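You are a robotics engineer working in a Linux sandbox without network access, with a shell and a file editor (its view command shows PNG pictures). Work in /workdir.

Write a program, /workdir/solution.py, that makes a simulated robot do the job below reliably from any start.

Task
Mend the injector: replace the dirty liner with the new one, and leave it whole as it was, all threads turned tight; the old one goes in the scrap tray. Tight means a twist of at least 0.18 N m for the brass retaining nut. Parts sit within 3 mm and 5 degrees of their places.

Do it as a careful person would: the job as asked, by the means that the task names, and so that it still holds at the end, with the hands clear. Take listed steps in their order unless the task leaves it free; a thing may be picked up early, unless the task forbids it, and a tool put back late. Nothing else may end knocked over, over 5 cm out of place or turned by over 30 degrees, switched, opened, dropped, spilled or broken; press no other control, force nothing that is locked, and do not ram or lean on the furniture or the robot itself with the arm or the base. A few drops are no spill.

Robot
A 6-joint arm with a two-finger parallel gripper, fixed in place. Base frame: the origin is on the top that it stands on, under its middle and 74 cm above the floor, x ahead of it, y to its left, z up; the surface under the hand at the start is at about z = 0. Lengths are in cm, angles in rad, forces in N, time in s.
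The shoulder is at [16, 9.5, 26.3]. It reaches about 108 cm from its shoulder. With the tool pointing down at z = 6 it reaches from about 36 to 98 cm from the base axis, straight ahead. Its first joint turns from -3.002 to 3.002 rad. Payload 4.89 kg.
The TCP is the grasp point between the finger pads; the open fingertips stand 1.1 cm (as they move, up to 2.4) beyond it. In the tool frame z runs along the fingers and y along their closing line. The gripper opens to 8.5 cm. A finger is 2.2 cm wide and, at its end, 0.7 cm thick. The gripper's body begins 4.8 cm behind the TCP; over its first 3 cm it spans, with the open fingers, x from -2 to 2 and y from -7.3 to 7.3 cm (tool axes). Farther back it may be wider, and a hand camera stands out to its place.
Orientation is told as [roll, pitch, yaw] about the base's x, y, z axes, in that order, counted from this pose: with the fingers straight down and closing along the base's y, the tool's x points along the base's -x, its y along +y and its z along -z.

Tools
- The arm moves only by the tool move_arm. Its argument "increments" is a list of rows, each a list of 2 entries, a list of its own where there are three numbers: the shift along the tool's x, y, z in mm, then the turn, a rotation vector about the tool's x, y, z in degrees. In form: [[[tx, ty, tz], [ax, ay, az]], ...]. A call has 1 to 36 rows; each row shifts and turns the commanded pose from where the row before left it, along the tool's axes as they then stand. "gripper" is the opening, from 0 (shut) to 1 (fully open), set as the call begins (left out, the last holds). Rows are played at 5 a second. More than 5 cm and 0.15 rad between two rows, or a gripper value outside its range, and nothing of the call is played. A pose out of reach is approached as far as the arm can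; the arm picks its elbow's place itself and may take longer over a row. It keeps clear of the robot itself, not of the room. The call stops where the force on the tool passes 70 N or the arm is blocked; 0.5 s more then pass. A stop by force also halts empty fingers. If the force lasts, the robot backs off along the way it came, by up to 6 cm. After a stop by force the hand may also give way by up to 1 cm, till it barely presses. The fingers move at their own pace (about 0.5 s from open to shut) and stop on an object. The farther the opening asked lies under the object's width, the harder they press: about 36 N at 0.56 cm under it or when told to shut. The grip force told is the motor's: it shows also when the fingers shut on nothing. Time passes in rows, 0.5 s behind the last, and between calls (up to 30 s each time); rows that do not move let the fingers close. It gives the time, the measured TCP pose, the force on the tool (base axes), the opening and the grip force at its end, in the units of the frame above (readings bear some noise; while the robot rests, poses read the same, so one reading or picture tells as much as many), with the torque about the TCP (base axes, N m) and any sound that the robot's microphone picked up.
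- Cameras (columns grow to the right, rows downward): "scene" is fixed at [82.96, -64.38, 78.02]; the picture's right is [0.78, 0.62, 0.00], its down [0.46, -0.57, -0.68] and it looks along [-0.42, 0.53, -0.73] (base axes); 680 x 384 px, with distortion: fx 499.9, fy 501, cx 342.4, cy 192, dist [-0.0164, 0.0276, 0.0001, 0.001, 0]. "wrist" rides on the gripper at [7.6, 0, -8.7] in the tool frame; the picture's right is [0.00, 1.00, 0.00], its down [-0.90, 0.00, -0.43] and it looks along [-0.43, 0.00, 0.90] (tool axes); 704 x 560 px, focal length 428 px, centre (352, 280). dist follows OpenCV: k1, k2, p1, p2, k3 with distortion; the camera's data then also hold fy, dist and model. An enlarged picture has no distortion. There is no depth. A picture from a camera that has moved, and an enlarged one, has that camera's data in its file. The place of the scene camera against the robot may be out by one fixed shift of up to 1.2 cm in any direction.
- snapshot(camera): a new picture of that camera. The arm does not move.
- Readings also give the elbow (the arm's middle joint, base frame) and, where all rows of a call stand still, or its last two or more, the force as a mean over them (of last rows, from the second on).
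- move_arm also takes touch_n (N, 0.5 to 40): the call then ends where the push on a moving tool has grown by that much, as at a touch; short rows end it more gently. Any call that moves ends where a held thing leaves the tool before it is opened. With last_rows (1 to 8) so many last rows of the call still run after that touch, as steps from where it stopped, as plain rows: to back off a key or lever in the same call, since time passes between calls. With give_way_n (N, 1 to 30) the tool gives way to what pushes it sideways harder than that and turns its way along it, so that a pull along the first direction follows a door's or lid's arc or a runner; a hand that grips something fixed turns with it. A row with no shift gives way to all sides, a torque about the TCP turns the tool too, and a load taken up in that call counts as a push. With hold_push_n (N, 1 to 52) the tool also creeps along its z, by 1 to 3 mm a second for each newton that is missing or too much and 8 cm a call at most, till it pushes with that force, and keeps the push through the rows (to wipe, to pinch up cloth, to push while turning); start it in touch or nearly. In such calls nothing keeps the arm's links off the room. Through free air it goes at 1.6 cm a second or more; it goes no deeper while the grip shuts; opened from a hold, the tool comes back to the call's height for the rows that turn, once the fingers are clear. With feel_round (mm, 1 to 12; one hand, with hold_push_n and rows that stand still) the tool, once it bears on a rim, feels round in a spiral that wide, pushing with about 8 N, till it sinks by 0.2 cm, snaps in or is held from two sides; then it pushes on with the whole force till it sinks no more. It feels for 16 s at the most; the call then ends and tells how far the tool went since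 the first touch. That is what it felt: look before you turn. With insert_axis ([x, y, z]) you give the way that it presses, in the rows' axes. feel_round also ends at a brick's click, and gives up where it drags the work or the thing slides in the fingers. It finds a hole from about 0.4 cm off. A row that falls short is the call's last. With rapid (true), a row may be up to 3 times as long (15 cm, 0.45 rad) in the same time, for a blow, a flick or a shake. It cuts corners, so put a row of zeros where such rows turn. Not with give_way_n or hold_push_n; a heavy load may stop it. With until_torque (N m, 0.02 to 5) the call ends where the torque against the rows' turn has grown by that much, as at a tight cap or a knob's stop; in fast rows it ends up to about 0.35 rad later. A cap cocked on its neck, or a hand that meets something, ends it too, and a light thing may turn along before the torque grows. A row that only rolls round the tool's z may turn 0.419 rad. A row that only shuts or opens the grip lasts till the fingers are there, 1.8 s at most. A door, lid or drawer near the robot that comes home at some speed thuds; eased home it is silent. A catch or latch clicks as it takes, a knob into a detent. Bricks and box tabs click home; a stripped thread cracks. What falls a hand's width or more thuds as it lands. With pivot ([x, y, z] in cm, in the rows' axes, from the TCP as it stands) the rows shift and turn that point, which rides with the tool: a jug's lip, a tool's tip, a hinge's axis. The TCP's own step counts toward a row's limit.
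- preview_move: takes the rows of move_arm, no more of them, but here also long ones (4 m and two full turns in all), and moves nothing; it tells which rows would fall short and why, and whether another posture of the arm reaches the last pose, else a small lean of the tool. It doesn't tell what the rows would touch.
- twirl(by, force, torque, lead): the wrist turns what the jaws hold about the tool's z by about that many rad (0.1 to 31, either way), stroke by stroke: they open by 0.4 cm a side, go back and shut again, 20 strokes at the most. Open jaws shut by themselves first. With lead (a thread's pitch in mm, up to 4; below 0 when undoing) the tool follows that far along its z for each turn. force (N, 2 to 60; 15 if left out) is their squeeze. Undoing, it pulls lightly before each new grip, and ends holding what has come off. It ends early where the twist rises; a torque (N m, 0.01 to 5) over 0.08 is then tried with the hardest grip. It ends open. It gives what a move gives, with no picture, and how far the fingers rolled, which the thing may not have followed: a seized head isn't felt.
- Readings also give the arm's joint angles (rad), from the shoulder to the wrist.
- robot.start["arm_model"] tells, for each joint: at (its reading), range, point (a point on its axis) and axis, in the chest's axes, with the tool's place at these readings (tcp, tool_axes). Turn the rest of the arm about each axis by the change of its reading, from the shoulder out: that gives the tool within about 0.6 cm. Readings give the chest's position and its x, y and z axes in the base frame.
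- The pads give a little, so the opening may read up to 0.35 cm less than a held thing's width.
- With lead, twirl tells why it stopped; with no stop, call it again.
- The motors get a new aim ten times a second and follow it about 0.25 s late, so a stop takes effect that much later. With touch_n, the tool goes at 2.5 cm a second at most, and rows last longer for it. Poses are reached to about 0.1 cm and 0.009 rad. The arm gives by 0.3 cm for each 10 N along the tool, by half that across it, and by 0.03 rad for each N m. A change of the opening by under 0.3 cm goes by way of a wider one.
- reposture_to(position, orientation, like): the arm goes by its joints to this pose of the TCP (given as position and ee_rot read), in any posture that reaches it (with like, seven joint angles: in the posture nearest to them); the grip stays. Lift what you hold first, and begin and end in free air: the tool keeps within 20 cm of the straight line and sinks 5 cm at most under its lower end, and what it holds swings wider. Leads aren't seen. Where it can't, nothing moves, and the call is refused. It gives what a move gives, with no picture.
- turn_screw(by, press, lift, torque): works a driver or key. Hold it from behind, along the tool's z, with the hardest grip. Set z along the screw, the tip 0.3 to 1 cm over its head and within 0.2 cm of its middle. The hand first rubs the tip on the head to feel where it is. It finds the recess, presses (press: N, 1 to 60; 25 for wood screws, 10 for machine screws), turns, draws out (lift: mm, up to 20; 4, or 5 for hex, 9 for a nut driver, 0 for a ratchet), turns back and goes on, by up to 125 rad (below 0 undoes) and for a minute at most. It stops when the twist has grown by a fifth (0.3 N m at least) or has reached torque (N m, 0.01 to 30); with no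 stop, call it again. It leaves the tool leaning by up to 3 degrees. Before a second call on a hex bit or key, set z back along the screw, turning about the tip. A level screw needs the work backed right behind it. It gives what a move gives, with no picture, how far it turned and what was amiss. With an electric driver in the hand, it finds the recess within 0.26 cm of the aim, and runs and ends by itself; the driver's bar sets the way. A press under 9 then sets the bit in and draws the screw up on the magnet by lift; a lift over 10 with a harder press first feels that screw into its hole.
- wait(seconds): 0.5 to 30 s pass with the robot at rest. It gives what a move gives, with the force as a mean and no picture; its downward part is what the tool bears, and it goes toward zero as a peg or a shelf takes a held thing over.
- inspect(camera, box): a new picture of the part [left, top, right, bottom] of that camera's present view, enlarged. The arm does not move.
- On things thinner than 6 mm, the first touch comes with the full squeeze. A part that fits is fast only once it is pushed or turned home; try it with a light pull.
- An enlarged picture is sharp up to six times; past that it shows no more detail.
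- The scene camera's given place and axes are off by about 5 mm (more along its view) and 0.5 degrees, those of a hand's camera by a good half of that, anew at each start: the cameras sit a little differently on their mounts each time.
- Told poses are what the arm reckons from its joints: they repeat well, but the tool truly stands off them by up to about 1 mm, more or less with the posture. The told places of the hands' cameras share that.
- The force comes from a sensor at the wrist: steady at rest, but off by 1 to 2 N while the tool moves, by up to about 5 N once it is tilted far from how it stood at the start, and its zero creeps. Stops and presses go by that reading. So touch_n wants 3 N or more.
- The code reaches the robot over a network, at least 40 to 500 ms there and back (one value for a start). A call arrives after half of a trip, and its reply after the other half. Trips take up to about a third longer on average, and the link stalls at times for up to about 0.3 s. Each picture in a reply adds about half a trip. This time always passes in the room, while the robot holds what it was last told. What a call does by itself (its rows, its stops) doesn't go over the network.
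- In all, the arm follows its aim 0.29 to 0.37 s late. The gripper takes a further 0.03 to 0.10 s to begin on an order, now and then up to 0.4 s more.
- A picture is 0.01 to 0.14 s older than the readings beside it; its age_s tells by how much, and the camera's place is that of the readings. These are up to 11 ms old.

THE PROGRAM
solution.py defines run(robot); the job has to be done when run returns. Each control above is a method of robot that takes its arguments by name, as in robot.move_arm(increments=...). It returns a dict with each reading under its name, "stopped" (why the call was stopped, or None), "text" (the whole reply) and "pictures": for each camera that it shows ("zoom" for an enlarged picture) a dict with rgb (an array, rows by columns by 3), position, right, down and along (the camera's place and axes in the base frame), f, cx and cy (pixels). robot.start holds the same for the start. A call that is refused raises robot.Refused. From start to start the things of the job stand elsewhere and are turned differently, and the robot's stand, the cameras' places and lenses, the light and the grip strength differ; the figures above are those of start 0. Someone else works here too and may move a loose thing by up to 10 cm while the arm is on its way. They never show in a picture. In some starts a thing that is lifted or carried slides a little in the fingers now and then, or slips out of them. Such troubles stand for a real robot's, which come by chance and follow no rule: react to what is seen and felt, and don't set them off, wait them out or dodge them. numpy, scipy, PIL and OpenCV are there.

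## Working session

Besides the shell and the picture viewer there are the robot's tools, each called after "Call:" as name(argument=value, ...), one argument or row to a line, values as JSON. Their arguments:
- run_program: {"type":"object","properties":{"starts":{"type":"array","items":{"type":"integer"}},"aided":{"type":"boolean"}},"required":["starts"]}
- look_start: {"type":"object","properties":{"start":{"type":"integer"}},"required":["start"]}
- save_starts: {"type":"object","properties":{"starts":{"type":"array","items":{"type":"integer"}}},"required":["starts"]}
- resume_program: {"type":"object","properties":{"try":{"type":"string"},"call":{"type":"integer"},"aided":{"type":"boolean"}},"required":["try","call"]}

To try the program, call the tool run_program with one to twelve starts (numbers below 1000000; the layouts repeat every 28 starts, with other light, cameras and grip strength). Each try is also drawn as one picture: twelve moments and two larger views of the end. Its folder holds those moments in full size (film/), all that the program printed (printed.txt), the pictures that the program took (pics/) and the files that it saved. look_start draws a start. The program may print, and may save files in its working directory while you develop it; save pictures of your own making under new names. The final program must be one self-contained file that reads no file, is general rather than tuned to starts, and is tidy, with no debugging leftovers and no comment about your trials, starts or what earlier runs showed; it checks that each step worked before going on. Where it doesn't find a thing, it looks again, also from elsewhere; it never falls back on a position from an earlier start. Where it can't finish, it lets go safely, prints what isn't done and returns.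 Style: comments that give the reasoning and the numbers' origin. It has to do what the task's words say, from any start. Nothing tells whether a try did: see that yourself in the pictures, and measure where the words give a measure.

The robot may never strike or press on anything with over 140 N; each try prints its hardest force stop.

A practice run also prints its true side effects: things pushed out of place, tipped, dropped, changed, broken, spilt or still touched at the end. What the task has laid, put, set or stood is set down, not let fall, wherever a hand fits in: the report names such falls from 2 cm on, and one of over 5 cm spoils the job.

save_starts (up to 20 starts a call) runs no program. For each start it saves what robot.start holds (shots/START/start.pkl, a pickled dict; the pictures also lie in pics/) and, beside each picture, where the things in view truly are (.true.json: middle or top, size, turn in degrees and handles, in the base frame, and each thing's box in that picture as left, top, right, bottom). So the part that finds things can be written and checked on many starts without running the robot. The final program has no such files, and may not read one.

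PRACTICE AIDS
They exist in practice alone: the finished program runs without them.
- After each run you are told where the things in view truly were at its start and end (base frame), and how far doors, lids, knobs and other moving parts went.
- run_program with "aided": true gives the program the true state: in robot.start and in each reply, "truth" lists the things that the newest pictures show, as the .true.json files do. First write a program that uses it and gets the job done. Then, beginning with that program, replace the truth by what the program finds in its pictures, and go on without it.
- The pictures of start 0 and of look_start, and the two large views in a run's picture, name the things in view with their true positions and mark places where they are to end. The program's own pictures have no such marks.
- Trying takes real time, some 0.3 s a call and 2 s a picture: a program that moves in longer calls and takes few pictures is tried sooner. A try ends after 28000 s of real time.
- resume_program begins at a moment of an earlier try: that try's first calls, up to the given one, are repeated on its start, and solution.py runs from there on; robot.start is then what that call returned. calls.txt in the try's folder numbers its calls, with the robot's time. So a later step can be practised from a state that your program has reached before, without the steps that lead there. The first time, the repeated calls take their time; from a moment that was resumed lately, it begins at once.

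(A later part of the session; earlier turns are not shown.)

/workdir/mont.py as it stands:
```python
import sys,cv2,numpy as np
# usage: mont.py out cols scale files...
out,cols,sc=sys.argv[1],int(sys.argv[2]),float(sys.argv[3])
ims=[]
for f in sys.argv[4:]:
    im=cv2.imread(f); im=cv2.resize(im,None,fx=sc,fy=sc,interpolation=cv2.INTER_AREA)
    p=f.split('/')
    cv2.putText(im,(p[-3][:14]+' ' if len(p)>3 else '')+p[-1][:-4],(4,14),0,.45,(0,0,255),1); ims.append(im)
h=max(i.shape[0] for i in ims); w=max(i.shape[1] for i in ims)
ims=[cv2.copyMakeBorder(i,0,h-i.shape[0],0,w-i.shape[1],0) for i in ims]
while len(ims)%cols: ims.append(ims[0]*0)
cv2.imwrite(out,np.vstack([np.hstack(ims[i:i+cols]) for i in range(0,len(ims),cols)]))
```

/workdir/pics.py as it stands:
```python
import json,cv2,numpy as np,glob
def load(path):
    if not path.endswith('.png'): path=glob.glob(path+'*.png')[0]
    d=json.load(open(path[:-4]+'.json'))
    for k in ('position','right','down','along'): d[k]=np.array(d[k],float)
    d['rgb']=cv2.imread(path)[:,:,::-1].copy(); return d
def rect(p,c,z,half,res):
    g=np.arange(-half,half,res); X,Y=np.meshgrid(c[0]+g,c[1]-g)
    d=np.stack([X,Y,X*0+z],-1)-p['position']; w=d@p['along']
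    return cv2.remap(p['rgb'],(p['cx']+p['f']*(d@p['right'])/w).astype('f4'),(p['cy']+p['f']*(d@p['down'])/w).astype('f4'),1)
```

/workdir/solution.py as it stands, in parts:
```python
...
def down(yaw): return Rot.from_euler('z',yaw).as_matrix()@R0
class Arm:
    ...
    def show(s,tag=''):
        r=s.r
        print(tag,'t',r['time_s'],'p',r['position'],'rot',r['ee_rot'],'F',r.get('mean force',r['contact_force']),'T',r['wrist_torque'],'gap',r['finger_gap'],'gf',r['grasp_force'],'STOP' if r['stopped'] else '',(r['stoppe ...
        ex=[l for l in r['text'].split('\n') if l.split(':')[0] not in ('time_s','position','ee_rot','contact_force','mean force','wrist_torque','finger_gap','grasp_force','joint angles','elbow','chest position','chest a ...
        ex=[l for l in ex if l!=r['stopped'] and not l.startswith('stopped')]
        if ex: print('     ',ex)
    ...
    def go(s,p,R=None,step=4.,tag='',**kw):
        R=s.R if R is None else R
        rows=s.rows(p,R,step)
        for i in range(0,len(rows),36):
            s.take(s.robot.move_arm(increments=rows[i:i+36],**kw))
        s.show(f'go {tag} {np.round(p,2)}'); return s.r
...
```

View /workdir/my/m.jpg

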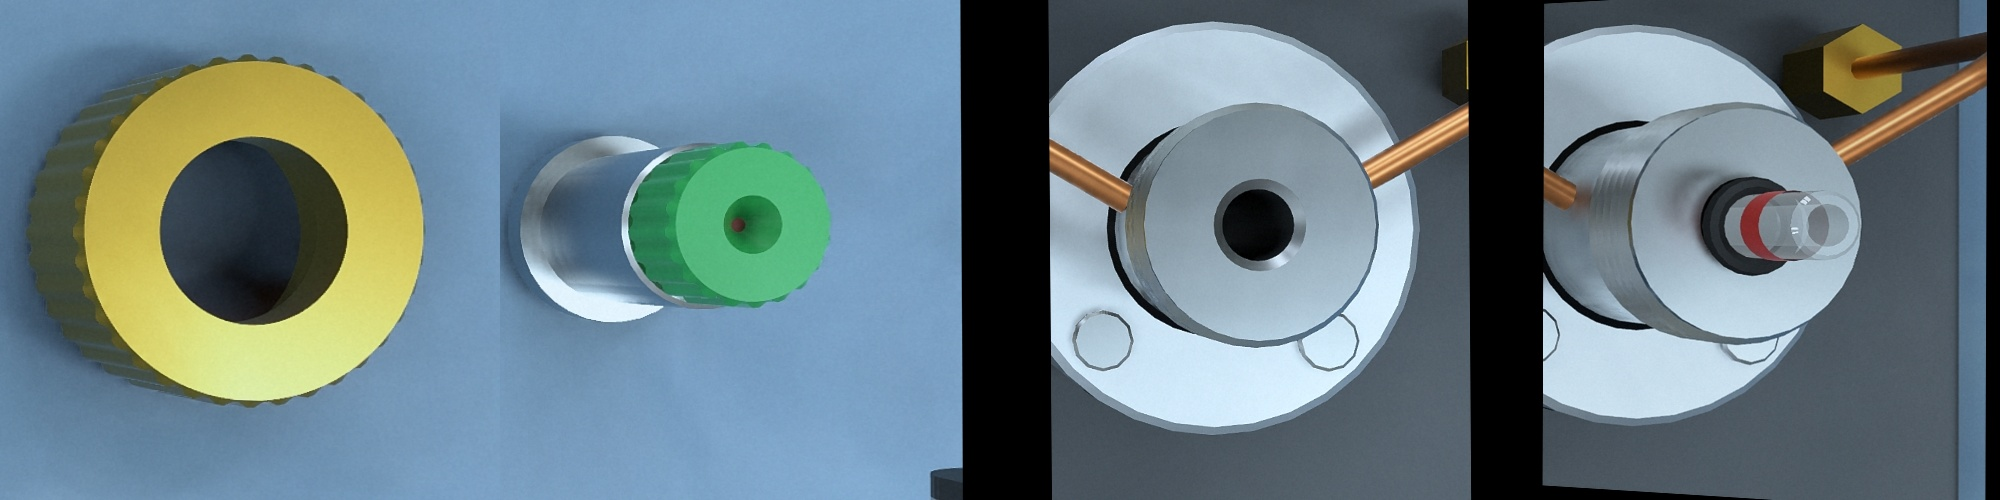

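```bash
mkdir -p /workdir/src; cd /workdir
cat > src/10_head.py <<'E'
"""Replace the liner of the injector.

The leaflet builds the injector up as liner, septum head (with its green cap),
brass nut.  So the nut is undone and parked, the head is parked with the cap left
tight on it, the dirty liner is laid in the scrap tray, and the new liner, the head
and the nut go back in that order.  Every part is looked for anew before it is
gripped or fitted, since loose things may be moved or slip from the fingers.

Lengths are in cm and angles in rad.  Sizes were measured in enlarged pictures.
"""
from dataclasses import dataclass

import cv2
import numpy as np
from scipy.optimize import least_squares
from scipy.spatial.transform import Rotation

X, Y, UP = np.eye(3)


class Trouble(Exception):
    """A step went wrong in a way that a new look and another try may mend."""


class Slipped(Trouble):
    """The held part has left the fingers."""


def unit(v):
    return v / np.linalg.norm(v, axis=-1, keepdims=True)


def norm(v):
    return float(np.linalg.norm(v))


def wrap(angle):
    return (angle + np.pi) % (2 * np.pi) - np.pi


def turned(rotvec):
    return Rotation.from_rotvec(rotvec).as_matrix()


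def heading(yaw):
    return np.array([np.cos(yaw), np.sin(yaw), 0.0])


def at_height(p, z):
    return np.array([p[0], p[1], z], float)


def apart(p, q):
    """Distance between two points as seen from above."""
    return norm(p[:2] - q[:2])


E
cat > src/20_shapes.py <<'E'
# ------------------------------------------------------------------ the parts

@dataclass(frozen=True)
class Shape:
    """A round part, with heights counted from its foot."""
    name: str
    colour: str     # the colour that it is first picked out by ...
    mark: float     # ... and the height of that colour's middle
    solids: tuple   # (radius, bottom, top) of the cylinders that hide edges
    rings: tuple    # (radius, height) of the circular edges
    sides: tuple    # (radius, bottom, top) of the walls whose outline shows


NUT = Shape('brass nut', 'brass', 0.8,
            solids=((1.7, 0, 1.6),),
            rings=((1.7, 1.6), (0.94, 1.6), (1.76, 0.06), (1.22, 0)),
            sides=((1.78, 0.1, 1.5),))
HEAD = Shape('septum head', 'green', 3.5,
             solids=((1.15, 0, 0.3), (0.9, 0.3, 2.95), (0.77, 2.95, 4.0)),
             rings=((0.29, 4.0), (0.77, 4.0), (0.83, 3.0), (1.15, 0.3), (1.15, 0)),
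             sides=((0.9, 0.3, 2.95), (0.84, 3.0, 3.9)))
# What shows of the head while the nut is round it.
CAP = Shape('green cap', 'green', 3.5, HEAD.solids, HEAD.rings[:3],
            sides=((0.9, 1.5, 2.95), (0.84, 3.0, 3.9)))
# A glass tube with an O-ring 6.33 cm up and a band from 6.85 to 7.25 cm.
LINER = Shape('new liner', 'red', 7.05,
              solids=((0.315, 0, 7.85), (0.46, 6.27, 6.4)),
              rings=((0.49, 6.33), (0.315, 6.45), (0.315, 6.85), (0.315, 7.25),
                     (0.315, 7.85), (0.2, 7.85), (0.315, 0)),
              sides=((0.315, 0, 7.85),))
# The injector's top face with the chamfered bore; its foot is that face.
NECK = Shape('injector', 'black', 0.0, solids=(),
             rings=((0.36, -0.1), (0.46, 0), (1.17, 0)), sides=())


@dataclass
class Pose:
    foot: np.ndarray
    axis: np.ndarray
    score: float = 0.0

    def at(self, height):
        return self.foot + height * self.axis


E
cat > src/30_vision.py <<'E'
# --------------------------------------------------------------------- seeing

# OpenCV hue (0 to 180) from and to, least saturation, least brightness.
COLOURS = {'green': (55, 82, 80, 35), 'brass': (17, 34, 100, 35), 'red': (170, 6, 110, 40),
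           'yellow': (17, 34, 120, 70), 'brown': (4, 19, 60, 30)}


class View:
    """A picture with its camera; mount is the camera's error in its own axes."""

    def __init__(self, raw, mount=np.zeros(6)):
        self.rgb = np.ascontiguousarray(raw['rgb'])
        self.f = np.array([raw['f'], raw.get('fy', raw['f'])])
        self.centre = np.array([raw['cx'], raw['cy']])
        self.told = (np.array(raw['position'], float),
                     np.column_stack([raw['right'], raw['down'], raw['along']]))
        self.remount(mount)
        self.tensors = {}

    def remount(self, mount):
        eye, axes = self.told
        self.eye, self.axes = eye + axes @ mount[:3], axes @ turned(mount[3:])

    def pixel(self, points):
        q = (points - self.eye) @ self.axes
        return self.centre + self.f * q[..., :2] / np.maximum(q[..., 2:], 1e-3)

    def ray(self, pixel):
        return unit(self.axes @ np.append((pixel - self.centre) / self.f, 1))

    def on_level(self, pixel, z):
        ray = self.ray(pixel)
        return self.eye + ray * (z - self.eye[2]) / ray[2]

    def scale(self, point):
        """Pixels per cm at a point."""
        return self.f[0] / max((point - self.eye) @ self.axes[:, 2], 1.0)

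    def shows(self, points):
        uv = self.pixel(points)
        return np.all((uv > 1) & (uv < np.array(self.rgb.shape[1::-1]) - 2), axis=-1)

    def sample(self, image, points):
        """Values of an image of this view at a table of points; 0 outside of it."""
        uv = self.pixel(points).astype(np.float32)
        return cv2.remap(image, uv, None, cv2.INTER_LINEAR)

    def mask(self, colour):
        hue, sat, val = cv2.split(cv2.cvtColor(cv2.GaussianBlur(self.rgb, (0, 0), 0.7),
                                               cv2.COLOR_RGB2HSV))
        low, high, least_sat, least_val = COLOURS[colour]
        in_hue = (hue.astype(int) - low) % 180 <= (high - low) % 180
        return (in_hue & (sat >= least_sat) & (val >= least_val)).astype(np.uint8)

    def blobs(self, colour):
        """Middle pixel and area of each patch of a colour, the largest first."""
        _, _, stats, middles = cv2.connectedComponentsWithStats(self.mask(colour))
        found = zip(middles[1:], stats[1:, cv2.CC_STAT_AREA])
        return sorted((blob for blob in found if blob[1] >= 3), key=lambda blob: -blob[1])

    def tensor(self, blur):
        """Colour structure tensor, scaled so that a step edge gives its contrast squared."""
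        blur = max(round(blur * 2) / 2, 1.0)
        if blur not in self.tensors:
            lab = cv2.cvtColor(self.rgb.astype(np.float32) / 255, cv2.COLOR_RGB2Lab)
            lab = cv2.GaussianBlur(lab, (0, 0), blur) * (2.5 * blur / 8)
            gx, gy = cv2.Sobel(lab, -1, 1, 0), cv2.Sobel(lab, -1, 0, 1)
            self.tensors[blur] = np.dstack([(gx * gx).sum(2), 2 * (gx * gy).sum(2),
                                            (gy * gy).sum(2)])
        return self.tensors[blur]


def outline(shape, pose, view):
    """Points and tangents of the part's edges that the view can show."""
    towards = view.eye - pose.foot
    height = towards @ pose.axis
    out = towards - height * pose.axis + 1e-6
    frame = np.array([unit(out), np.cross(pose.axis, unit(out)), pose.axis])
    points, tangents = [], []
    for r, z in shape.rings:
        a = np.linspace(0, 2 * np.pi, int(20 + 20 * r), endpoint=False)
        points.append(np.column_stack([r * np.cos(a), r * np.sin(a), 0 * a + z]))
        tangents.append(np.column_stack([-np.sin(a), np.cos(a), 0 * a]))
    for r, bottom, top in shape.sides:
        z = np.arange(bottom + 0.1, top, 0.25)
        a = np.arccos(min(r / norm(out), 1.0))
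        for side in (a, -a) if a > 0 else ():
            points.append(r * heading(side) + z[:, None] * UP)
            tangents.append(np.tile(UP, (len(z), 1)))
    points, tangents = np.vstack(points), np.vstack(tangents)
    sight = np.array([norm(out), 0, height]) - points
    nearest = -(points * sight)[:, :2].sum(1) / (sight[:, :2] ** 2).sum(1)
    seen = view.shows(pose.foot + points @ frame)
    for r, bottom, top in shape.solids:
        # A solid, shrunk a little to spare its own edges, hides what lies behind it.
        ends = (np.array([[bottom + 0.02], [top - 0.02]]) - points[:, 2]) / (sight[:, 2] + 1e-9)
        first, last = np.clip(np.sort(ends, axis=0), 0, 1)
        closest = points + np.clip(nearest, first, last)[:, None] * sight
        seen &= (first >= last) | (np.hypot(closest[:, 0], closest[:, 1]) > r - 0.02)
    return pose.foot + points[seen] @ frame, tangents[seen] @ frame


def edge_scores(shape, pose, views, pivot, moves, blur):
    """How well the edges show (0 to 1) after each small move [shift, turn about pivot]."""
    total = np.zeros(len(moves))
    for view in views:
        points, tangents = outline(shape, pose, view)
        if len(points) < 20:
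            continue
        along = unit(view.pixel(points + 0.01 * tangents) - view.pixel(points) + 1e-9)
        across = np.column_stack([along[:, 1] ** 2, -along.prod(1), along[:, 0] ** 2])
        moved = points + moves[:, None, :3] + np.cross(moves[:, None, 3:], points - pivot)
        tensor = view.sample(view.tensor(blur * view.scale(pivot)), moved)
        contrast = np.sqrt(np.maximum((tensor * across).sum(2), 0))
        # Saturating at about 10 Lab units keeps one strong false edge from winning.
        total += (contrast / (contrast + 10)).mean(1)
    return total / len(views)


def fit(shape, views, guess, freedom, pivot=None, seeds=4):
    """The pose near guess whose edges match the views best.

    Each row of freedom is a move [shift, turn about pivot] of one standard deviation.
    The best of many random poses are refined on ever less blurred edges, each round
    drawing from the spread of the best tenth of the round before.
    """
    rng = np.random.default_rng(0)
    freedom = np.array(freedom, float)
    pivot = guess.at(shape.mark) if pivot is None else pivot

    def placed(draw):
        move = draw @ freedom
        turn = turned(move[3:])
        return Pose(pivot + move[:3] + turn @ (guess.foot - pivot), turn @ guess.axis)

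    def rated(draws, middle, blur):
        scores = edge_scores(shape, placed(middle), views, pivot + (middle @ freedom)[:3],
                             (draws - middle) @ freedom, blur)
        return scores - 0.002 * (draws ** 2).sum(1)    # a tie goes to the guess

    n = len(freedom)
    draws = rng.normal(size=(500 * n, n))
    draws = draws[np.argsort(-rated(draws, np.zeros(n), 0.05))]
    results = []
    while len(results) < seeds and len(draws):
        middle, spread = draws[0], 0.3 ** 2 * np.eye(n)
        draws = draws[np.linalg.norm(draws - middle, axis=1) > 0.6]
        for blur in (0.04, 0.03, 0.03, 0.015, 0.015, 0.015, 0.015):
            batch = rng.multivariate_normal(middle, spread, 60 * n)
            best = batch[np.argsort(-rated(batch, middle, blur))[:6 * n]]
            spread = 1.5 * (best - middle).T @ (best - middle) / len(best) + 1e-6 * np.eye(n)
            middle = best.mean(0)
        results.append(placed(middle))
        results[-1].score = rated(middle[None], middle, 0.015)[0]
    return max(results, key=lambda pose: pose.score)


def shifts(size, *directions):
    return [np.append(size * d, np.zeros(3)) for d in directions]


def turns(size, *axes):
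    return [np.append(np.zeros(3), size * a) for a in axes]


def crossing(view_a, pixel_a, view_b, pixel_b):
    """Where two lines of sight come closest, and how far apart they are there."""
    a, b = view_a.ray(pixel_a), view_b.ray(pixel_b)
    s, t = np.linalg.lstsq(np.column_stack([a, -b]), view_b.eye - view_a.eye, rcond=None)[0]
    p, q = view_a.eye + s * a, view_b.eye + t * b
    return (p + q) / 2, norm(p - q)


E
cat > t2.py <<'E'
import time
exec(''.join(open(f).read() for f in ('src/10_head.py','src/20_shapes.py','src/30_vision.py')))
from pics import load
np.set_printoptions(precision=3,suppress=True)
rng=np.random.default_rng(1)
for f,sh,c in (('006_start0/pics/042',NUT,(52,-33,0)),('006_start0/pics/060',HEAD,(44.1,-33,0)),('006_start0/pics/045',HEAD,(48.9,-19,8.8)),('004_start0/pics/003',CAP,(49,-19,8.8)),('007_start0/pics/083',NECK,(48.9,-19,8.8)),('007_start0/pics/098',LINER,(67,-19.4,1)),('008_start0/pics/122',LINER,(48.9,-19,2.6)),('006_start0/pics/063',LINER,(48.9,-19,2.6))):
    v=View(load('runs/'+f)); out=[]; t=time.time()
    for k in range(6):
        g=Pose(np.array(c)+[.05,.25,0]+np.r_[rng.normal(size=2)*.2,0],UP)
        p=fit(sh,[v],g,shifts(.25,X,Y)); out.append(np.r_[p.foot[:2]-c[:2],p.score])
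    off=fit(sh,[v],Pose(np.array(c)+[.3,1.6,0],UP),shifts(.25,X,Y)).score
    print(sh.name,np.median(out,0),np.ptp(out,axis=0),'off %.2f'%off,'%.2fs'%((time.time()-t)/7))
E
python3 t2.py
```

```text
brass nut [0.039 0.196 0.74 ] [0.    0.    0.001] off 0.16 0.10s
septum head [0.025 0.259 0.536] [0.001 0.    0.004] off 0.48 0.09s
septum head [-0.039  0.29   0.545] [0.    0.    0.012] off 0.23 0.10s
green cap [-0.007  0.198  0.642] [0.    0.    0.002] off 0.23 0.07s
injector [0.106 0.261 0.63 ] [0.    0.001 0.003] off 0.20 0.07s
new liner [-0.02   0.214  0.502] [0.    0.    0.003] off 0.15 0.10s
new liner [-0.017  0.237  0.479] [0.    0.    0.004] off 0.34 0.12s
new liner [-0.008  0.242  0.439] [0.    0.    0.008] off 0.34 0.10s
```

```bash
cd /workdir; cat > src/40_arm.py <<'E'
# --------------------------------------------------------------------- moving

DOWN = np.diag([-1.0, 1.0, -1.0])           # tool axes at orientation [0, 0, 0]
CAMERA = np.array([7.6, 0.0, -8.7])         # the wrist camera, in the tool frame
CAMERA_AXES = np.column_stack([Y, [-0.902, 0, -0.431], [-0.431, 0, 0.902]])
FULL_OPENING = 8.5
WRIST_TURN = 2.8                            # usable part of the last joint's +-3.05 rad
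STILL = [[0.0, 0.0, 0.0], [0.0, 0.0, 0.0]]


def hand_axes(yaw, lean=0.0):
    """Tool axes; a lean over 0 brings the wrist towards the yaw and the camera on top."""
    return turned(yaw * UP) @ DOWN @ turned(lean * Y)


def yaw_of(axes):
    return np.arctan2(-axes[0, 1], axes[1, 1])


def bearing(p):
    """The first joint's angle with the upright hand at p.

    By the arm's model that joint stands at x = 6 and the wrist 13.4 cm beside the arm.
    """
    reach = np.hypot(p[0] - 6, p[1])
    return np.arctan2(p[1], p[0] - 6) - np.arcsin(min(13.4 / reach, 1.0))


def fingertips(opening):
    """How far the fingertips stand beyond the TCP: they swing on links of 5.7 cm."""
    return 2.4 - 0.92 * (5.7 - np.sqrt(5.7 ** 2 - (opening / 2 - 0.5) ** 2))


def path(p0, axes0, p1, axes1, step, turn=0.13):
    """Poses along a straight line; the yaw goes the way round that the last joint allows."""
    yaw0, yaw1 = yaw_of(axes0), yaw_of(axes1)
    swing = (wrap(bearing(p1) - bearing(p0))
             + wrap(yaw1 - bearing(p1)) - wrap(yaw0 - bearing(p0)))
    tilt = Rotation.from_matrix(axes0.T @ turned(-swing * UP) @ axes1).as_rotvec()
    n = int(np.ceil(max(norm(p1 - p0) / step, (abs(swing) + norm(tilt)) / turn, 1)))
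    return [(p0 + s * (p1 - p0), turned(s * swing * UP) @ axes0 @ turned(s * tilt))
            for s in np.linspace(0, 1, n + 1)]


def rows_along(poses):
    return [[(10 * a0.T @ (p1 - p0)).tolist(),
             Rotation.from_matrix(a0.T @ a1).as_rotvec(degrees=True).tolist()]
            for (p0, a0), (p1, a1) in zip(poses, poses[1:])]


class Arm:
    """Absolute moves, grips and calibrated pictures on top of the robot's calls."""

    def __init__(self, robot):
        self.robot = robot
        self.mount = np.zeros(6)
        self.width = 0.0        # of the part in the fingers; 0 while they are empty
        self.read(robot.start)
        # Rows count from the commanded pose, which the arm reaches to about 1 mm.
        self.aim, self.aim_axes = self.p, self.axes

    def read(self, reply):
        self.p = np.array(reply['position'], float)
        self.axes = Rotation.from_euler('xyz', reply['ee_rot']).as_matrix() @ DOWN
        self.force = np.array(reply.get('mean force', reply['contact_force']), float)
        self.twist = reply['wrist_torque'][2]
        self.gap = reply['finger_gap']
        self.wrist = reply['joint angles'][-1]
        self.stopped = reply['stopped']

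    def play(self, rows, **options):
        """Runs rows till they end or are stopped, and notices a part that has gone."""
        for first in range(0, len(rows), 36):
            self.read(self.robot.move_arm(increments=rows[first:first + 36], **options))
            if self.stopped:
                self.aim, self.aim_axes = self.p, self.axes
                break

    def check_hold(self):
        if self.width and self.gap < self.width - min(0.3, self.width / 4):
            self.width = 0.0
            raise Slipped('the part slipped from the fingers')

    def move(self, p, axes=None, step=4.0, touch=None, opening=None):
        """Goes straight to a pose.  With touch (N), tells whether a touch ended the move."""
        axes = self.aim_axes if axes is None else axes
        start, start_axes = self.aim, self.aim_axes
        options = {} if touch is None else {'touch_n': touch}
        if opening is not None:
            options['gripper'] = opening / FULL_OPENING
        self.aim, self.aim_axes = p, axes
        self.play(rows_along(path(start, start_axes, p, axes, step)), **options)
        if self.stopped and self.width:
            self.pause()        # fingers that have lost their part need time to shut
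        self.check_hold()
        if touch and self.aim is not p:
            # After a touch the command lies on the line, as far along as the tool got.
            way = unit(p - start)
            self.aim, self.aim_axes = start + way * (way @ (self.p - start)), axes
            return True
        if self.aim is not p or norm(self.p - p) > 0.6:
            self.aim, self.aim_axes = self.p, self.axes
            raise Trouble(f'the hand did not get to {np.round(p, 1)}')
        return False

    def shift(self, by, **options):
        return self.move(self.aim + by, **options)

    def settle(self, point, target):
        """Brings a point of the tool frame over a target, to 0.4 mm if the joints let it."""
        for _ in range(3):
            error = at_height(target - self.p - self.axes @ point, 0)
            if norm(error) < 0.04:
                break
            self.shift(0.8 * error)

    def roll(self, angle, advance=0.0, step=0.4, **options):
        """Turns about the tool's z (clockwise from above) and advances along it."""
        n = int(np.ceil(abs(angle) / step))
        self.aim = self.aim + advance * self.aim_axes[:, 2]
        self.aim_axes = self.aim_axes @ turned(angle * UP)
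        self.play([[[0.0, 0.0, 10 * advance / n], [0.0, 0.0, np.degrees(angle) / n]]] * n,
                  **options)
        self.check_hold()
        return bool(self.stopped)

    def pause(self):
        self.play([STILL] * 2)

    def open(self, opening):
        self.width = 0.0
        self.play([STILL], gripper=opening / FULL_OPENING)

    def grip(self, width, name):
        """Shuts with the full force, which comes 0.56 cm under the part's width."""
        self.play([STILL] * 2, gripper=max(width - 0.7, 0.0) / FULL_OPENING)
        if abs(self.gap - width) > min(0.3, width / 4):
            raise Trouble(f'the fingers shut to {self.gap} cm, not on the {name}')
        self.width = width

    def ease(self):
        """Gives way to a side load: the arm yields 0.015 cm for each newton across it."""
        side = at_height(self.force, 0)
        if norm(side) > 3:
            self.shift(0.015 * side)

    def reaches(self, *poses):
        """Whether the arm can go from where it is through these poses."""
        poses = [(self.aim, self.aim_axes), *poses]
        rows = []
        for (p0, a0), (p1, a1) in zip(poses, poses[1:]):
            rows += rows_along(path(p0, a0, p1, a1, step=15.0, turn=0.8))
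        try:
            return 'would fall short' not in self.robot.preview_move(increments=rows)['text']
        except self.robot.Refused:
            return False

    def snapshot(self):
        return View(self.robot.snapshot(camera='wrist')['pictures']['wrist'], self.mount)

    def zoom(self, point, size):
        """An enlarged wrist picture, size cm high at the point; six times at the most."""
        whole = self.robot.start['pictures']['wrist']
        frame = np.array(whole['rgb'].shape[1::-1], float)
        q = CAMERA_AXES.T @ (self.axes.T @ (point - self.p) - CAMERA)
        half = frame / 2 * np.clip(size * whole['f'] / max(q[2], 1.0) / frame[1], 1 / 6, 1)
        middle = np.clip(frame / 2 + whole['f'] * q[:2] / max(q[2], 1.0), half, frame - half)
        box = [int(v) for v in (*(middle - half), *(middle + half))]
        return View(self.robot.inspect(camera='wrist', box=box)['pictures']['zoom'], self.mount)


E
cat > t3.py <<'E'
import pickle,json,os
exec(''.join(open(f).read() for f in ('src/10_head.py','src/20_shapes.py','src/30_vision.py')))
np.set_printoptions(precision=2,suppress=True)
def table_mask(view):
    logs=np.log(cv2.GaussianBlur(view.rgb,(0,0),1.2).astype(np.float32)+4)
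    tint=np.dstack([logs[...,2]-logs[...,0],logs[...,1]-(logs[...,0]+logs[...,2])/2])
    blue=(tint[...,0]>0.25)&(tint[...,0]<0.9)&(np.abs(tint[...,1])<0.15)&(logs[...,2]>np.log(70))
    typ=np.median(tint[blue],axis=0); lv=np.median(logs[...,1][blue])
    return (np.abs(tint[...,0]-typ[0])<0.3*typ[0]+0.0)&(np.abs(tint[...,1]-typ[1])<0.07)&(logs[...,1]>lv-0.7),typ,lv
ims=[]
for s in sorted(int(s) for s in os.listdir('shots')):
    d=pickle.load(open(f'shots/{s}/start.pkl','rb'))
    th={t['name']:t for c in ('scene','wrist') for t in json.load(open(f'shots/{s}/pics/000_{c}.true.json'))['things']}
    v=View(d['pictures']['scene']); cap=np.array(th['green septum cap']['centre'])
    brass=v.mask('brass').astype(np.float32); out=[]
    for uv,a in v.blobs('green'):
        p=v.on_level(uv,12.4); size=a/v.scale(p)**2
        ring=np.array([[at_height(p,z)+1.5*heading(t) for t in np.arange(0,6.28,.3)] for z in (9.2,9.9)])
        b=v.sample(brass,ring).mean()
        wide=np.array([[at_height(p,1)+4.2*heading(t) for t in np.arange(0,6.28,.2)]])
        g=v.sample(v.rgb,wide).min(-1).mean()
        if size>.5: out.append((round(apart(p,cap),1),round(size,1),round(float(b),2),int(g)))
    m,typ,lv=table_mask(View(d['pictures']['wrist'])); m2,typ2,_=table_mask(v)
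    print(s,[tuple(map(float,o)) for o in out if o[2]>0.03 or o[0]<3],typ,typ2)
    if s in (0,4,9,13,19,24):
        w=d['pictures']['wrist']['rgb'].copy(); w[m]=w[m]//2+np.array([127,0,127],np.uint8); w2=v.rgb.copy(); w2[m2]=w2[m2]//2+np.array([127,0,127],np.uint8)
        ims.append(np.vstack([cv2.resize(w,(340,270)),cv2.resize(w2,(340,192))]))
cv2.imwrite('my/m.jpg',np.hstack(ims)[:,:,::-1])
E
python3 t3.py
```

```text
0 [(0.8, 2.7, 0.77, 83.0), (30.7, 1.4, 0.19, 90.0), (23.9, 0.6, 0.26, 150.0)] [0.49 0.05] [0.33 0.03]
1 [(1.4, 2.7, 0.73, 75.0), (36.9, 1.1, 0.17, 73.0)] [0.34 0.04] [0.32 0.03]
2 [(1.2, 2.2, 0.69, 62.0), (39.5, 1.2, 0.18, 86.0)] [0.48 0.06] [0.39 0.03]
3 [(1.3, 2.8, 0.71, 54.0), (37.8, 1.3, 0.17, 67.0)] [0.37 0.03] [0.39 0.04]
4 [(0.7, 2.8, 0.76, 69.0)] [0.33 0.04] [0.31 0.04]
5 [(0.2, 2.9, 0.74, 75.0)] [0.32 0.04] [0.29 0.04]
6 [(1.8, 2.7, 0.7, 74.0), (40.6, 1.3, 0.17, 107.0)] [0.28 0.02] [0.36 0.03]
7 [(39.0, 1.2, 0.19, 89.0), (1.3, 1.4, 0.83, 66.0)] [0.31 0.02] [0.32 0.02]
8 [(1.1, 2.5, 0.72, 62.0), (41.5, 1.6, 0.18, 77.0), (30.5, 0.7, 0.2, 119.0)] [0.46 0.04] [0.43 0.05]
9 [(0.6, 2.2, 0.77, 75.0)] [0.3  0.02] [0.36 0.03]
10 [(1.0, 2.8, 0.75, 69.0), (39.7, 1.3, 0.17, 102.0), (33.0, 0.5, 0.27, 137.0)] [0.29 0.03] [0.34 0.05]
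11 [(0.8, 2.5, 0.74, 59.0), (34.3, 1.6, 0.19, 74.0), (28.2, 0.7, 0.26, 124.0)] [0.32 0.02] [0.39 0.03]
12 [(2.2, 2.7, 0.7, 65.0)] [0.45 0.02] [0.36 0.03]
13 [(1.1, 3.0, 0.76, 70.0), (42.1, 1.0, 0.19, 80.0)] [0.3  0.05] [0.28 0.03]
14 [(1.5, 2.6, 0.67, 67.0)] [0.34 0.03] [0.39 0.04]
15 [(1.9, 2.7, 0.76, 79.0), (39.8, 1.5, 0.18, 104.0), (31.8, 0.6, 0.24, 164.0)] [0.29 0.03] [0.38 0.06]
16 [(1.2, 2.4, 0.72, 79.0), (34.2, 0.6, 0.11, 113.0)] [0.36 0.04] [0.38 0.04]
17 [(1.6, 2.9, 0.71, 53.0), (41.1, 1.6, 0.16, 64.0), (31.2, 0.7, 0.26, 105.0)] [0.4  0.03] [0.44 0.03]
18 [(0.5, 2.0, 0.8, 70.0), (29.3, 0.5, 0.08, 98.0)] [0.38 0.01] [0.39 0.02]
19 [(0.7, 2.4, 0.71, 87.0), (34.1, 1.5, 0.14, 100.0)] [0.35 0.02] [0.43 0.03]
20 [(1.3, 2.3, 0.72, 87.0)] [0.28 0.04] [0.37 0.01]
21 [(1.0, 2.7, 0.72, 74.0)] [0.39 0.04] [0.32 0.06]
22 [(0.6, 2.7, 0.66, 73.0)] [0.42 0.04] [0.29 0.04]
23 [(1.4, 2.4, 0.72, 68.0), (41.3, 1.4, 0.15, 76.0), (32.3, 0.6, 0.16, 144.0)] [0.4  0.02] [0.42 0.03]
24 [(1.2, 2.5, 0.68, 53.0)] [0.41 0.03] [0.38 0.02]
25 [(0.6, 2.6, 0.76, 66.0), (26.9, 0.8, 0.15, 98.0), (25.2, 0.5, 0.25, 138.0)] [0.35 0.01] [0.34 0.04]
26 [(34.3, 1.5, 0.19, 95.0), (0.9, 2.5, 0.74, 76.0), (21.0, 0.5, 0.26, 162.0)] [0.44 0.05] [0.39 0.04]
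27 [(2.9, 2.7, 0.73, 75.0)] [0.35 0.05] [0.33 0.04]
28 [(1.7, 2.6, 0.75, 80.0), (31.0, 1.5, 0.2, 99.0)] [0.36 0.02] [0.35 0.02]
29 [(1.4, 2.4, 0.74, 77.0), (37.5, 1.3, 0.19, 90.0)] [0.43 0.04] [0.38 0.04]
30 [(1.8, 2.7, 0.75, 62.0), (38.4, 1.4, 0.19, 85.0), (31.9, 0.5, 0.3, 130.0)] [0.37 0.04] [0.36 0.03]
31 [(1.7, 2.4, 0.74, 69.0), (37.2, 1.3, 0.1, 98.0)] [0.26 0.03] [0.26 0.03]
56 [(2.7, 3.1, 0.66, 70.0), (31.5, 1.4, 0.1, 112.0), (24.0, 0.5, 0.29, 145.0)] [0.34 0.03] [0.38 0.05]
57 [(1.3, 2.7, 0.67, 69.0), (36.2, 1.5, 0.19, 98.0), (27.5, 0.6, 0.26, 142.0)] [0.43 0.03] [0.37 0.03]
84 [(1.5, 2.5, 0.72, 84.0)] [0.4  0.03] [0.34 0.02]
85 [(2.0, 2.7, 0.73, 68.0), (34.2, 1.2, 0.18, 85.0)] [0.31 0.03] [0.31 0.02]
```

View /workdir/my/m.jpg

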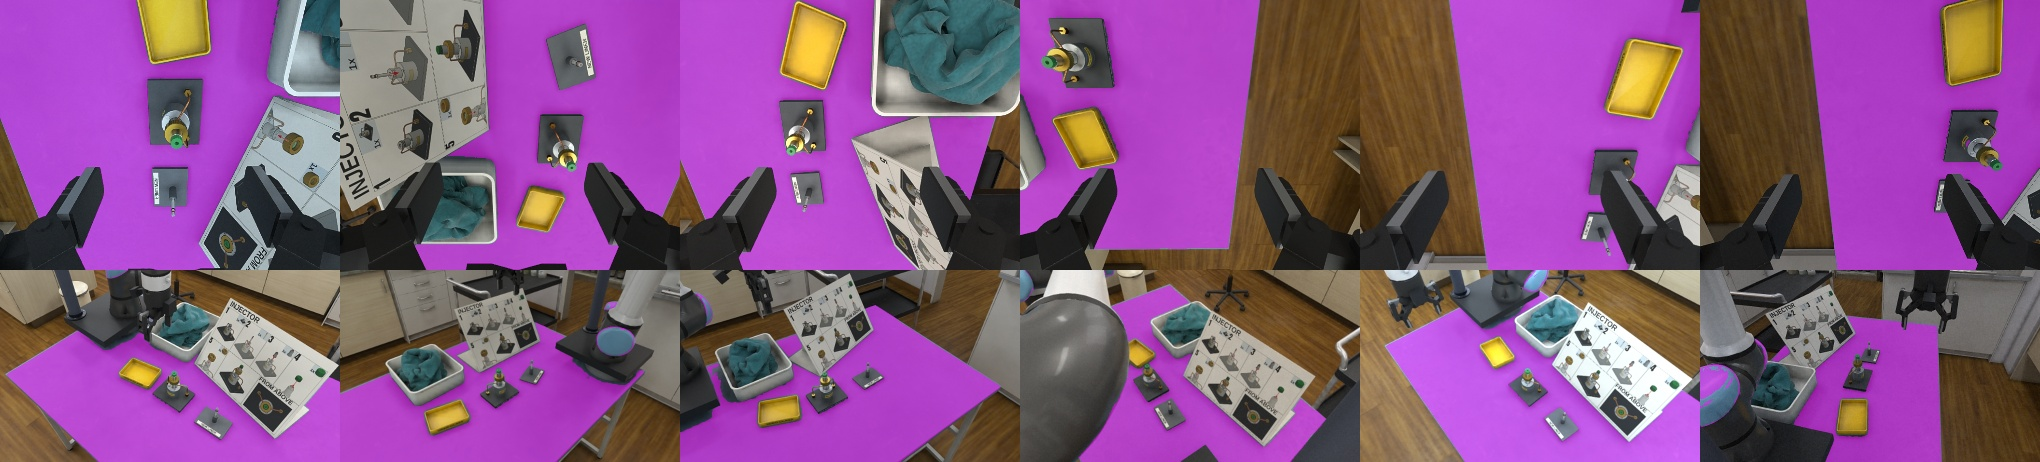

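```bash
cd /workdir; python3 - <<'E'
s=open('src/30_vision.py').read()
s=s.replace('''    def tensor(self, blur):''','''    def bare(self):
        """Mask of the blue work top, whose tint is learnt from the picture itself."""
        logs = np.log(cv2.GaussianBlur(self.rgb, (0, 0), 1.2).astype(np.float32) + 4)
        red, green, blue = cv2.split(logs)
        blueness, greenness = blue - red, green - (red + blue) / 2
        likely = (blueness > 0.2) & (np.abs(greenness) < 0.15) & (blue > np.log(70))
        if likely.mean() < 0.03:
            return np.zeros_like(red)
        return ((np.abs(blueness / np.median(blueness[likely]) - 1.15) < 0.45)
                & (np.abs(greenness - np.median(greenness[likely])) < 0.07)
                & (green > np.median(green[likely]) - 0.7)).astype(np.float32)

    def tensor(self, blur):''')
s+='''def ring(radius, z, n=20):
    return np.array([radius * heading(a) + z * UP for a in np.arange(n) * 2 * np.pi / n])


def spot_injector(view):
    """The whole injector: a green cap over a ring of brass (on the leaflet that is under 0.3)."""
    brass = view.mask('brass').astype(np.float32)
    for pixel, area in view.blobs('green'):
        cap = at_height(view.on_level(pixel, SEAT + HEAD.mark), 0)
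        around = cap + np.array([ring(1.5, 9.2), ring(1.5, 9.9)])
        if (0.8 < area / view.scale(cap + 12 * UP) ** 2 < 5
                and view.sample(brass, around).mean() > 0.45):
            return at_height(cap, SEAT)
    return None


def spot_stand(view, near):
    """The stand in any state: a bright steel collar over a dark plate, within 13 cm."""
    steps = np.arange(-13, 13, 0.25)
    places = at_height(near, 0) + (steps[:, None, None] * X + steps[:, None] * Y).reshape(-1, 1, 3)
    grey = view.rgb.min(2).astype(np.float32)
    collar = view.sample(grey, places + ring(1.75, COLLAR)).mean(1)
    plate = view.sample(grey + 100 * view.bare(), places + ring(4.3, PLATE))
    edge = view.sample(grey, places + ring(2.5, COLLAR)).mean(1)
    return at_height(places[np.argmax(2 * collar - np.median(plate, axis=1) - edge), 0], SEAT)


def spot_tray(view):
    """Middle and yaw of the yellow tray, if all of its 14 by 10 cm rim is in view."""
    contours, _ = cv2.findContours(view.mask('yellow'), cv2.RETR_EXTERNAL,
                                   cv2.CHAIN_APPROX_SIMPLE)
    for contour in sorted(contours, key=cv2.contourArea, reverse=True)[:3]:
        rim = np.float32([view.on_level(pixel, TRAY_RIM)[:2] for pixel in contour[:, 0]])
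        middle, (length, width), degrees = cv2.minAreaRect(rim)
        if width > length:
            length, width, degrees = width, length, degrees + 90
        if abs(length - 14.2) < 1.2 and abs(width - 10.2) < 1.2:
            return at_height(middle, TRAY_FLOOR), np.radians(degrees)
    return None


'''
s=s.replace('''        uv = self.pixel(points).astype(np.float32)
''','''        uv = np.clip(self.pixel(points), -9, 9999).astype(np.float32)
''')
open('src/30_vision.py','w').write(s)
E
cat > src/20_shapes.py <<'E'
# ------------------------------------------------------------------ the parts

# Heights over the work top.
PLATE, COLLAR, TUBES = 1.2, 5.7, 7.2    # the stand's plate, its steel collar, its copper tubes
SEAT = 8.8                              # the injector's top face, on which the head sits
NUT_TIGHT, NUT_FREE = 8.3, 8.9          # the nut's foot when tight, and on top of its thread
LINER_HOME, LINER_SPARE = 2.6, 1.0      # a liner's foot in the injector, and on its board
TRAY_FLOOR, TRAY_RIM = 0.4, 2.4
PITCH = 0.2


@dataclass(frozen=True)
class Shape:
    """A round part, with heights counted from its foot."""
    name: str
    solids: tuple           # (radius, bottom, top) of the cylinders that hide edges
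    rings: tuple            # (radius, height) of the circular edges
    sides: tuple = ()       # (radius, bottom, top) of the walls whose outline shows
    colour: str = ''        # the colour that it is first picked out by,
    mark: float = 0.0       # the height of that colour's middle
    area: tuple = ()        # and the least and most cm2 of it that a picture shows
    sure: float = 0.35      # least edge score; a fit to the wrong place gets about 0.2
    width: float = 0.0      # between the fingers
    hold: float = 0.0       # height of the TCP when it is taken from above


# The holds keep the fingertips 0.25 cm above the nut's foot, well above the head's
# flange and just above the liner's O-ring, so each can be seated before it is let go.
NUT = Shape('brass nut', solids=((1.7, 0, 1.6),),
            rings=((1.7, 1.6), (0.94, 1.6), (1.76, 0.06), (1.22, 0)),
            sides=((1.78, 0.1, 1.5),),
            colour='brass', mark=0.8, area=(3.0, 16.0), sure=0.45, width=3.55, hold=2.5)
HEAD = Shape('septum head', solids=((1.15, 0, 0.3), (0.9, 0.3, 2.95), (0.77, 2.95, 4.0)),
             rings=((0.29, 4.0), (0.77, 4.0), (0.83, 3.0), (1.15, 0.3), (1.15, 0)),
             sides=((0.9, 0.3, 2.95), (0.84, 3.0, 3.9)),
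             colour='green', mark=3.5, area=(0.6, 4.5), width=1.8, hold=3.3)
# A glass tube with an O-ring 6.33 cm up and a band from 6.85 to 7.25 cm.
LINER = Shape('new liner', solids=((0.315, 0, 7.85), (0.46, 6.27, 6.4)),
              rings=((0.49, 6.33), (0.315, 6.45), (0.315, 6.85), (0.315, 7.25),
                     (0.315, 7.85), (0.2, 7.85), (0.315, 0)),
              sides=((0.315, 0, 7.85),),
              colour='red', mark=7.05, area=(0.02, 0.6), sure=0.3, width=0.63, hold=8.98)
OLD_LINER = replace(LINER, name='dirty liner', colour='brown', mark=3.9, area=(1.5, 7.0))

# What shows of the parts where something else is round them.
CAP = replace(HEAD, rings=HEAD.rings[:3], sides=((0.9, 1.5, 2.95), (0.84, 3.0, 3.9)))
NUT_ON = replace(NUT, solids=NUT.solids + ((0.9, 1.6, 4.5),))
SPARE = replace(LINER, rings=LINER.rings[:-1], sides=((0.315, 3.6, 7.85),))
# The injector's top face, whose height counts as the foot: empty, and with a liner in it.
BORE = Shape('injector', solids=(), rings=((0.36, -0.1), (0.46, 0), (1.17, 0)))
LINED = Shape('injector', solids=((0.315, 0, 1.65), (0.46, 0.07, 0.2)),
              rings=((1.17, 0), (0.49, 0.13), (0.315, 0.25), (0.315, 0.65), (0.315, 1.05),
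                     (0.315, 1.65), (0.2, 1.65)),
              sides=((0.315, 0.25, 1.65),), sure=0.3)


@dataclass
class Pose:
    foot: np.ndarray
    axis: np.ndarray
    score: float = 0.0

    def at(self, height):
        return self.foot + height * self.axis

    def seen_from(self, p, axes):
        return Pose(axes.T @ (self.foot - p), axes.T @ self.axis)

    def carried_by(self, p, axes):
        return Pose(p + axes @ self.foot, axes @ self.axis)


E
sed -i 's/^from dataclasses import dataclass$/from dataclasses import dataclass, replace/' src/10_head.py
cat > src/50_bench.py <<'E'
# -------------------------------------------------------------- keeping clear

TALL = 27.0     # the leaflet's height, which is assumed for everything not seen to be lower


def hand_boxes(opening):
    """The hand as boxes in the tool frame, each the from and to of x, |y| and z."""
    tip, half = fingertips(opening), opening / 2
    return np.array([
        [[-1.1, 1.1], [half, half + 0.8], [tip - 3.8, tip]],            # pads
        [[-1.1, 1.1], [half, half + 1.5], [tip - 3.8, tip - 1.2]],      # their backs
        [[-1.8, 1.8], [half, half + 3.0], [-4.8, tip - 3.5]],           # links
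        [[-2.0, 2.0], [0, 5.5 + 0.42 * half], [-7.8, -4.8]],            # knuckles
        [[-4.0, 4.0], [0, 5.5 + 0.42 * half], [-11.0, -7.8]],           # body
        [[-4.8, 4.8], [0, 4.8], [-30.0, -11.0]],                        # wrist
        [[3.0, 10.2], [0, 2.5], [-13.5, -7.5]]])                        # camera


def lowest(axes, opening):
    """For each box of the hand, the height of its lowest corner over the TCP."""
    boxes = hand_boxes(opening)
    boxes[:, 1, 0] = -boxes[:, 1, 1]
    return (boxes * axes[2][:, None]).min(2).sum(1)


def post(place, radius, bottom, top):
    """Points on an upright cylinder."""
    levels = np.linspace(bottom, top, int((top - bottom) / 0.7) + 2)
    return at_height(place, 0) + np.vstack([ring(radius, z, int(6 + 8 * radius)) for z in levels])


class Bench:
    """A height map of the work top, and point clouds of the slim things on it."""
    CELL = 0.5

    def __init__(self, middle):
        steps = np.arange(-55, 55, self.CELL)
        self.cells = at_height(middle, 0) + steps[:, None, None] * X + steps[:, None] * Y
        self.height = np.full(self.cells.shape[:2], TALL)
        self.things = {}

    def add(self, view):
        self.height[view.sample(view.bare(), self.cells) > 0.7] = 0

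    def note(self, place, radius, height, moved=False):
        """Whatever is not bare so near to a known flat thing is that thing."""
        inside = np.linalg.norm(self.cells - at_height(place, 0), axis=2) < radius
        self.height[inside & ((self.height == TALL) | moved)] = height

    def room(self, bare):
        """For each cell, how far the nearest one is that is not bare."""
        closed = cv2.morphologyEx(bare.astype(np.uint8), cv2.MORPH_CLOSE, np.ones((3, 3)))
        return self.CELL * cv2.distanceTransform(closed, cv2.DIST_L2, 5)

    def obstacles(self, near, without=()):
        close = np.linalg.norm(self.cells - at_height(near, 0), axis=2) < 40
        # Specks and thin lines that are not bare are grain, shadows or slim things.
        tall = cv2.morphologyEx((self.height == TALL).astype(np.uint8), cv2.MORPH_OPEN,
                                np.ones((9, 9))) > 0
        low = close & (self.height > 0) & (self.height < TALL)
        columns = self.cells[::4, ::4][(tall & close)[::4, ::4]]
        return np.vstack([self.cells[low] + self.height[low][:, None] * UP]
                         + [columns + z * UP for z in np.linspace(1, TALL, 8)]
                         + [cloud for name, cloud in self.things.items() if name not in without])


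def clearance(obstacles, p, axes, opening):
    """The least distance from the hand to the obstacles and, but for the fingers, the top."""
    q = (obstacles - p) @ axes
    q = q[(np.abs(q[:, :2]) < 15).all(1) & (q[:, 2] < 8)]
    q[:, 1] = np.abs(q[:, 1])
    boxes = hand_boxes(opening)[:, None]
    outside = np.maximum(np.maximum(boxes[..., 0] - q, q - boxes[..., 1]), 0)
    gaps = np.linalg.norm(outside, axis=2)
    return min(gaps.min(initial=5.0), p[2] + lowest(axes, opening)[3:].min())


def link_clearance(obstacles, p, axes):
    """The same for the two wrist joints beside the hand, as balls of 6.5 cm radius.

    By the arm's model they lie 24 cm behind the TCP: one 10 cm aside, the next 12.7 cm on.
    """
    behind = p - 24.2 * axes[:, 2]
    across = heading(bearing(behind) + np.pi / 2)
    first = behind + 10 * unit(np.cross(across, axes[:, 2]))
    balls = np.array([first, first - 12.7 * across])
    nearest = np.linalg.norm(obstacles[:, None] - balls, axis=2).min(initial=30.0)
    return min(nearest, first[2]) - 6.5


E
cat > src/60_job.py <<'E'
# -------------------------------------------------------------------- the job

HIGH = 32.0         # TCP height that clears the leaflet
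OVER_ALL = 14.0     # fingertips and parts travel above the whole injector (12.8 cm)
TIGHTEN = 0.36      # N m: twice what is asked; the stand starts to turn at about 0.6


class Job:
    def __init__(self, robot):
        self.robot = robot
        self.arm = Arm(robot)
        self.bench = None
        self.seat = None        # middle of the injector's top face
        self.top = CAP          # what the injector shows there at present
        self.tray = None        # middle and yaw
        self.places = {}        # the loose parts' last known poses
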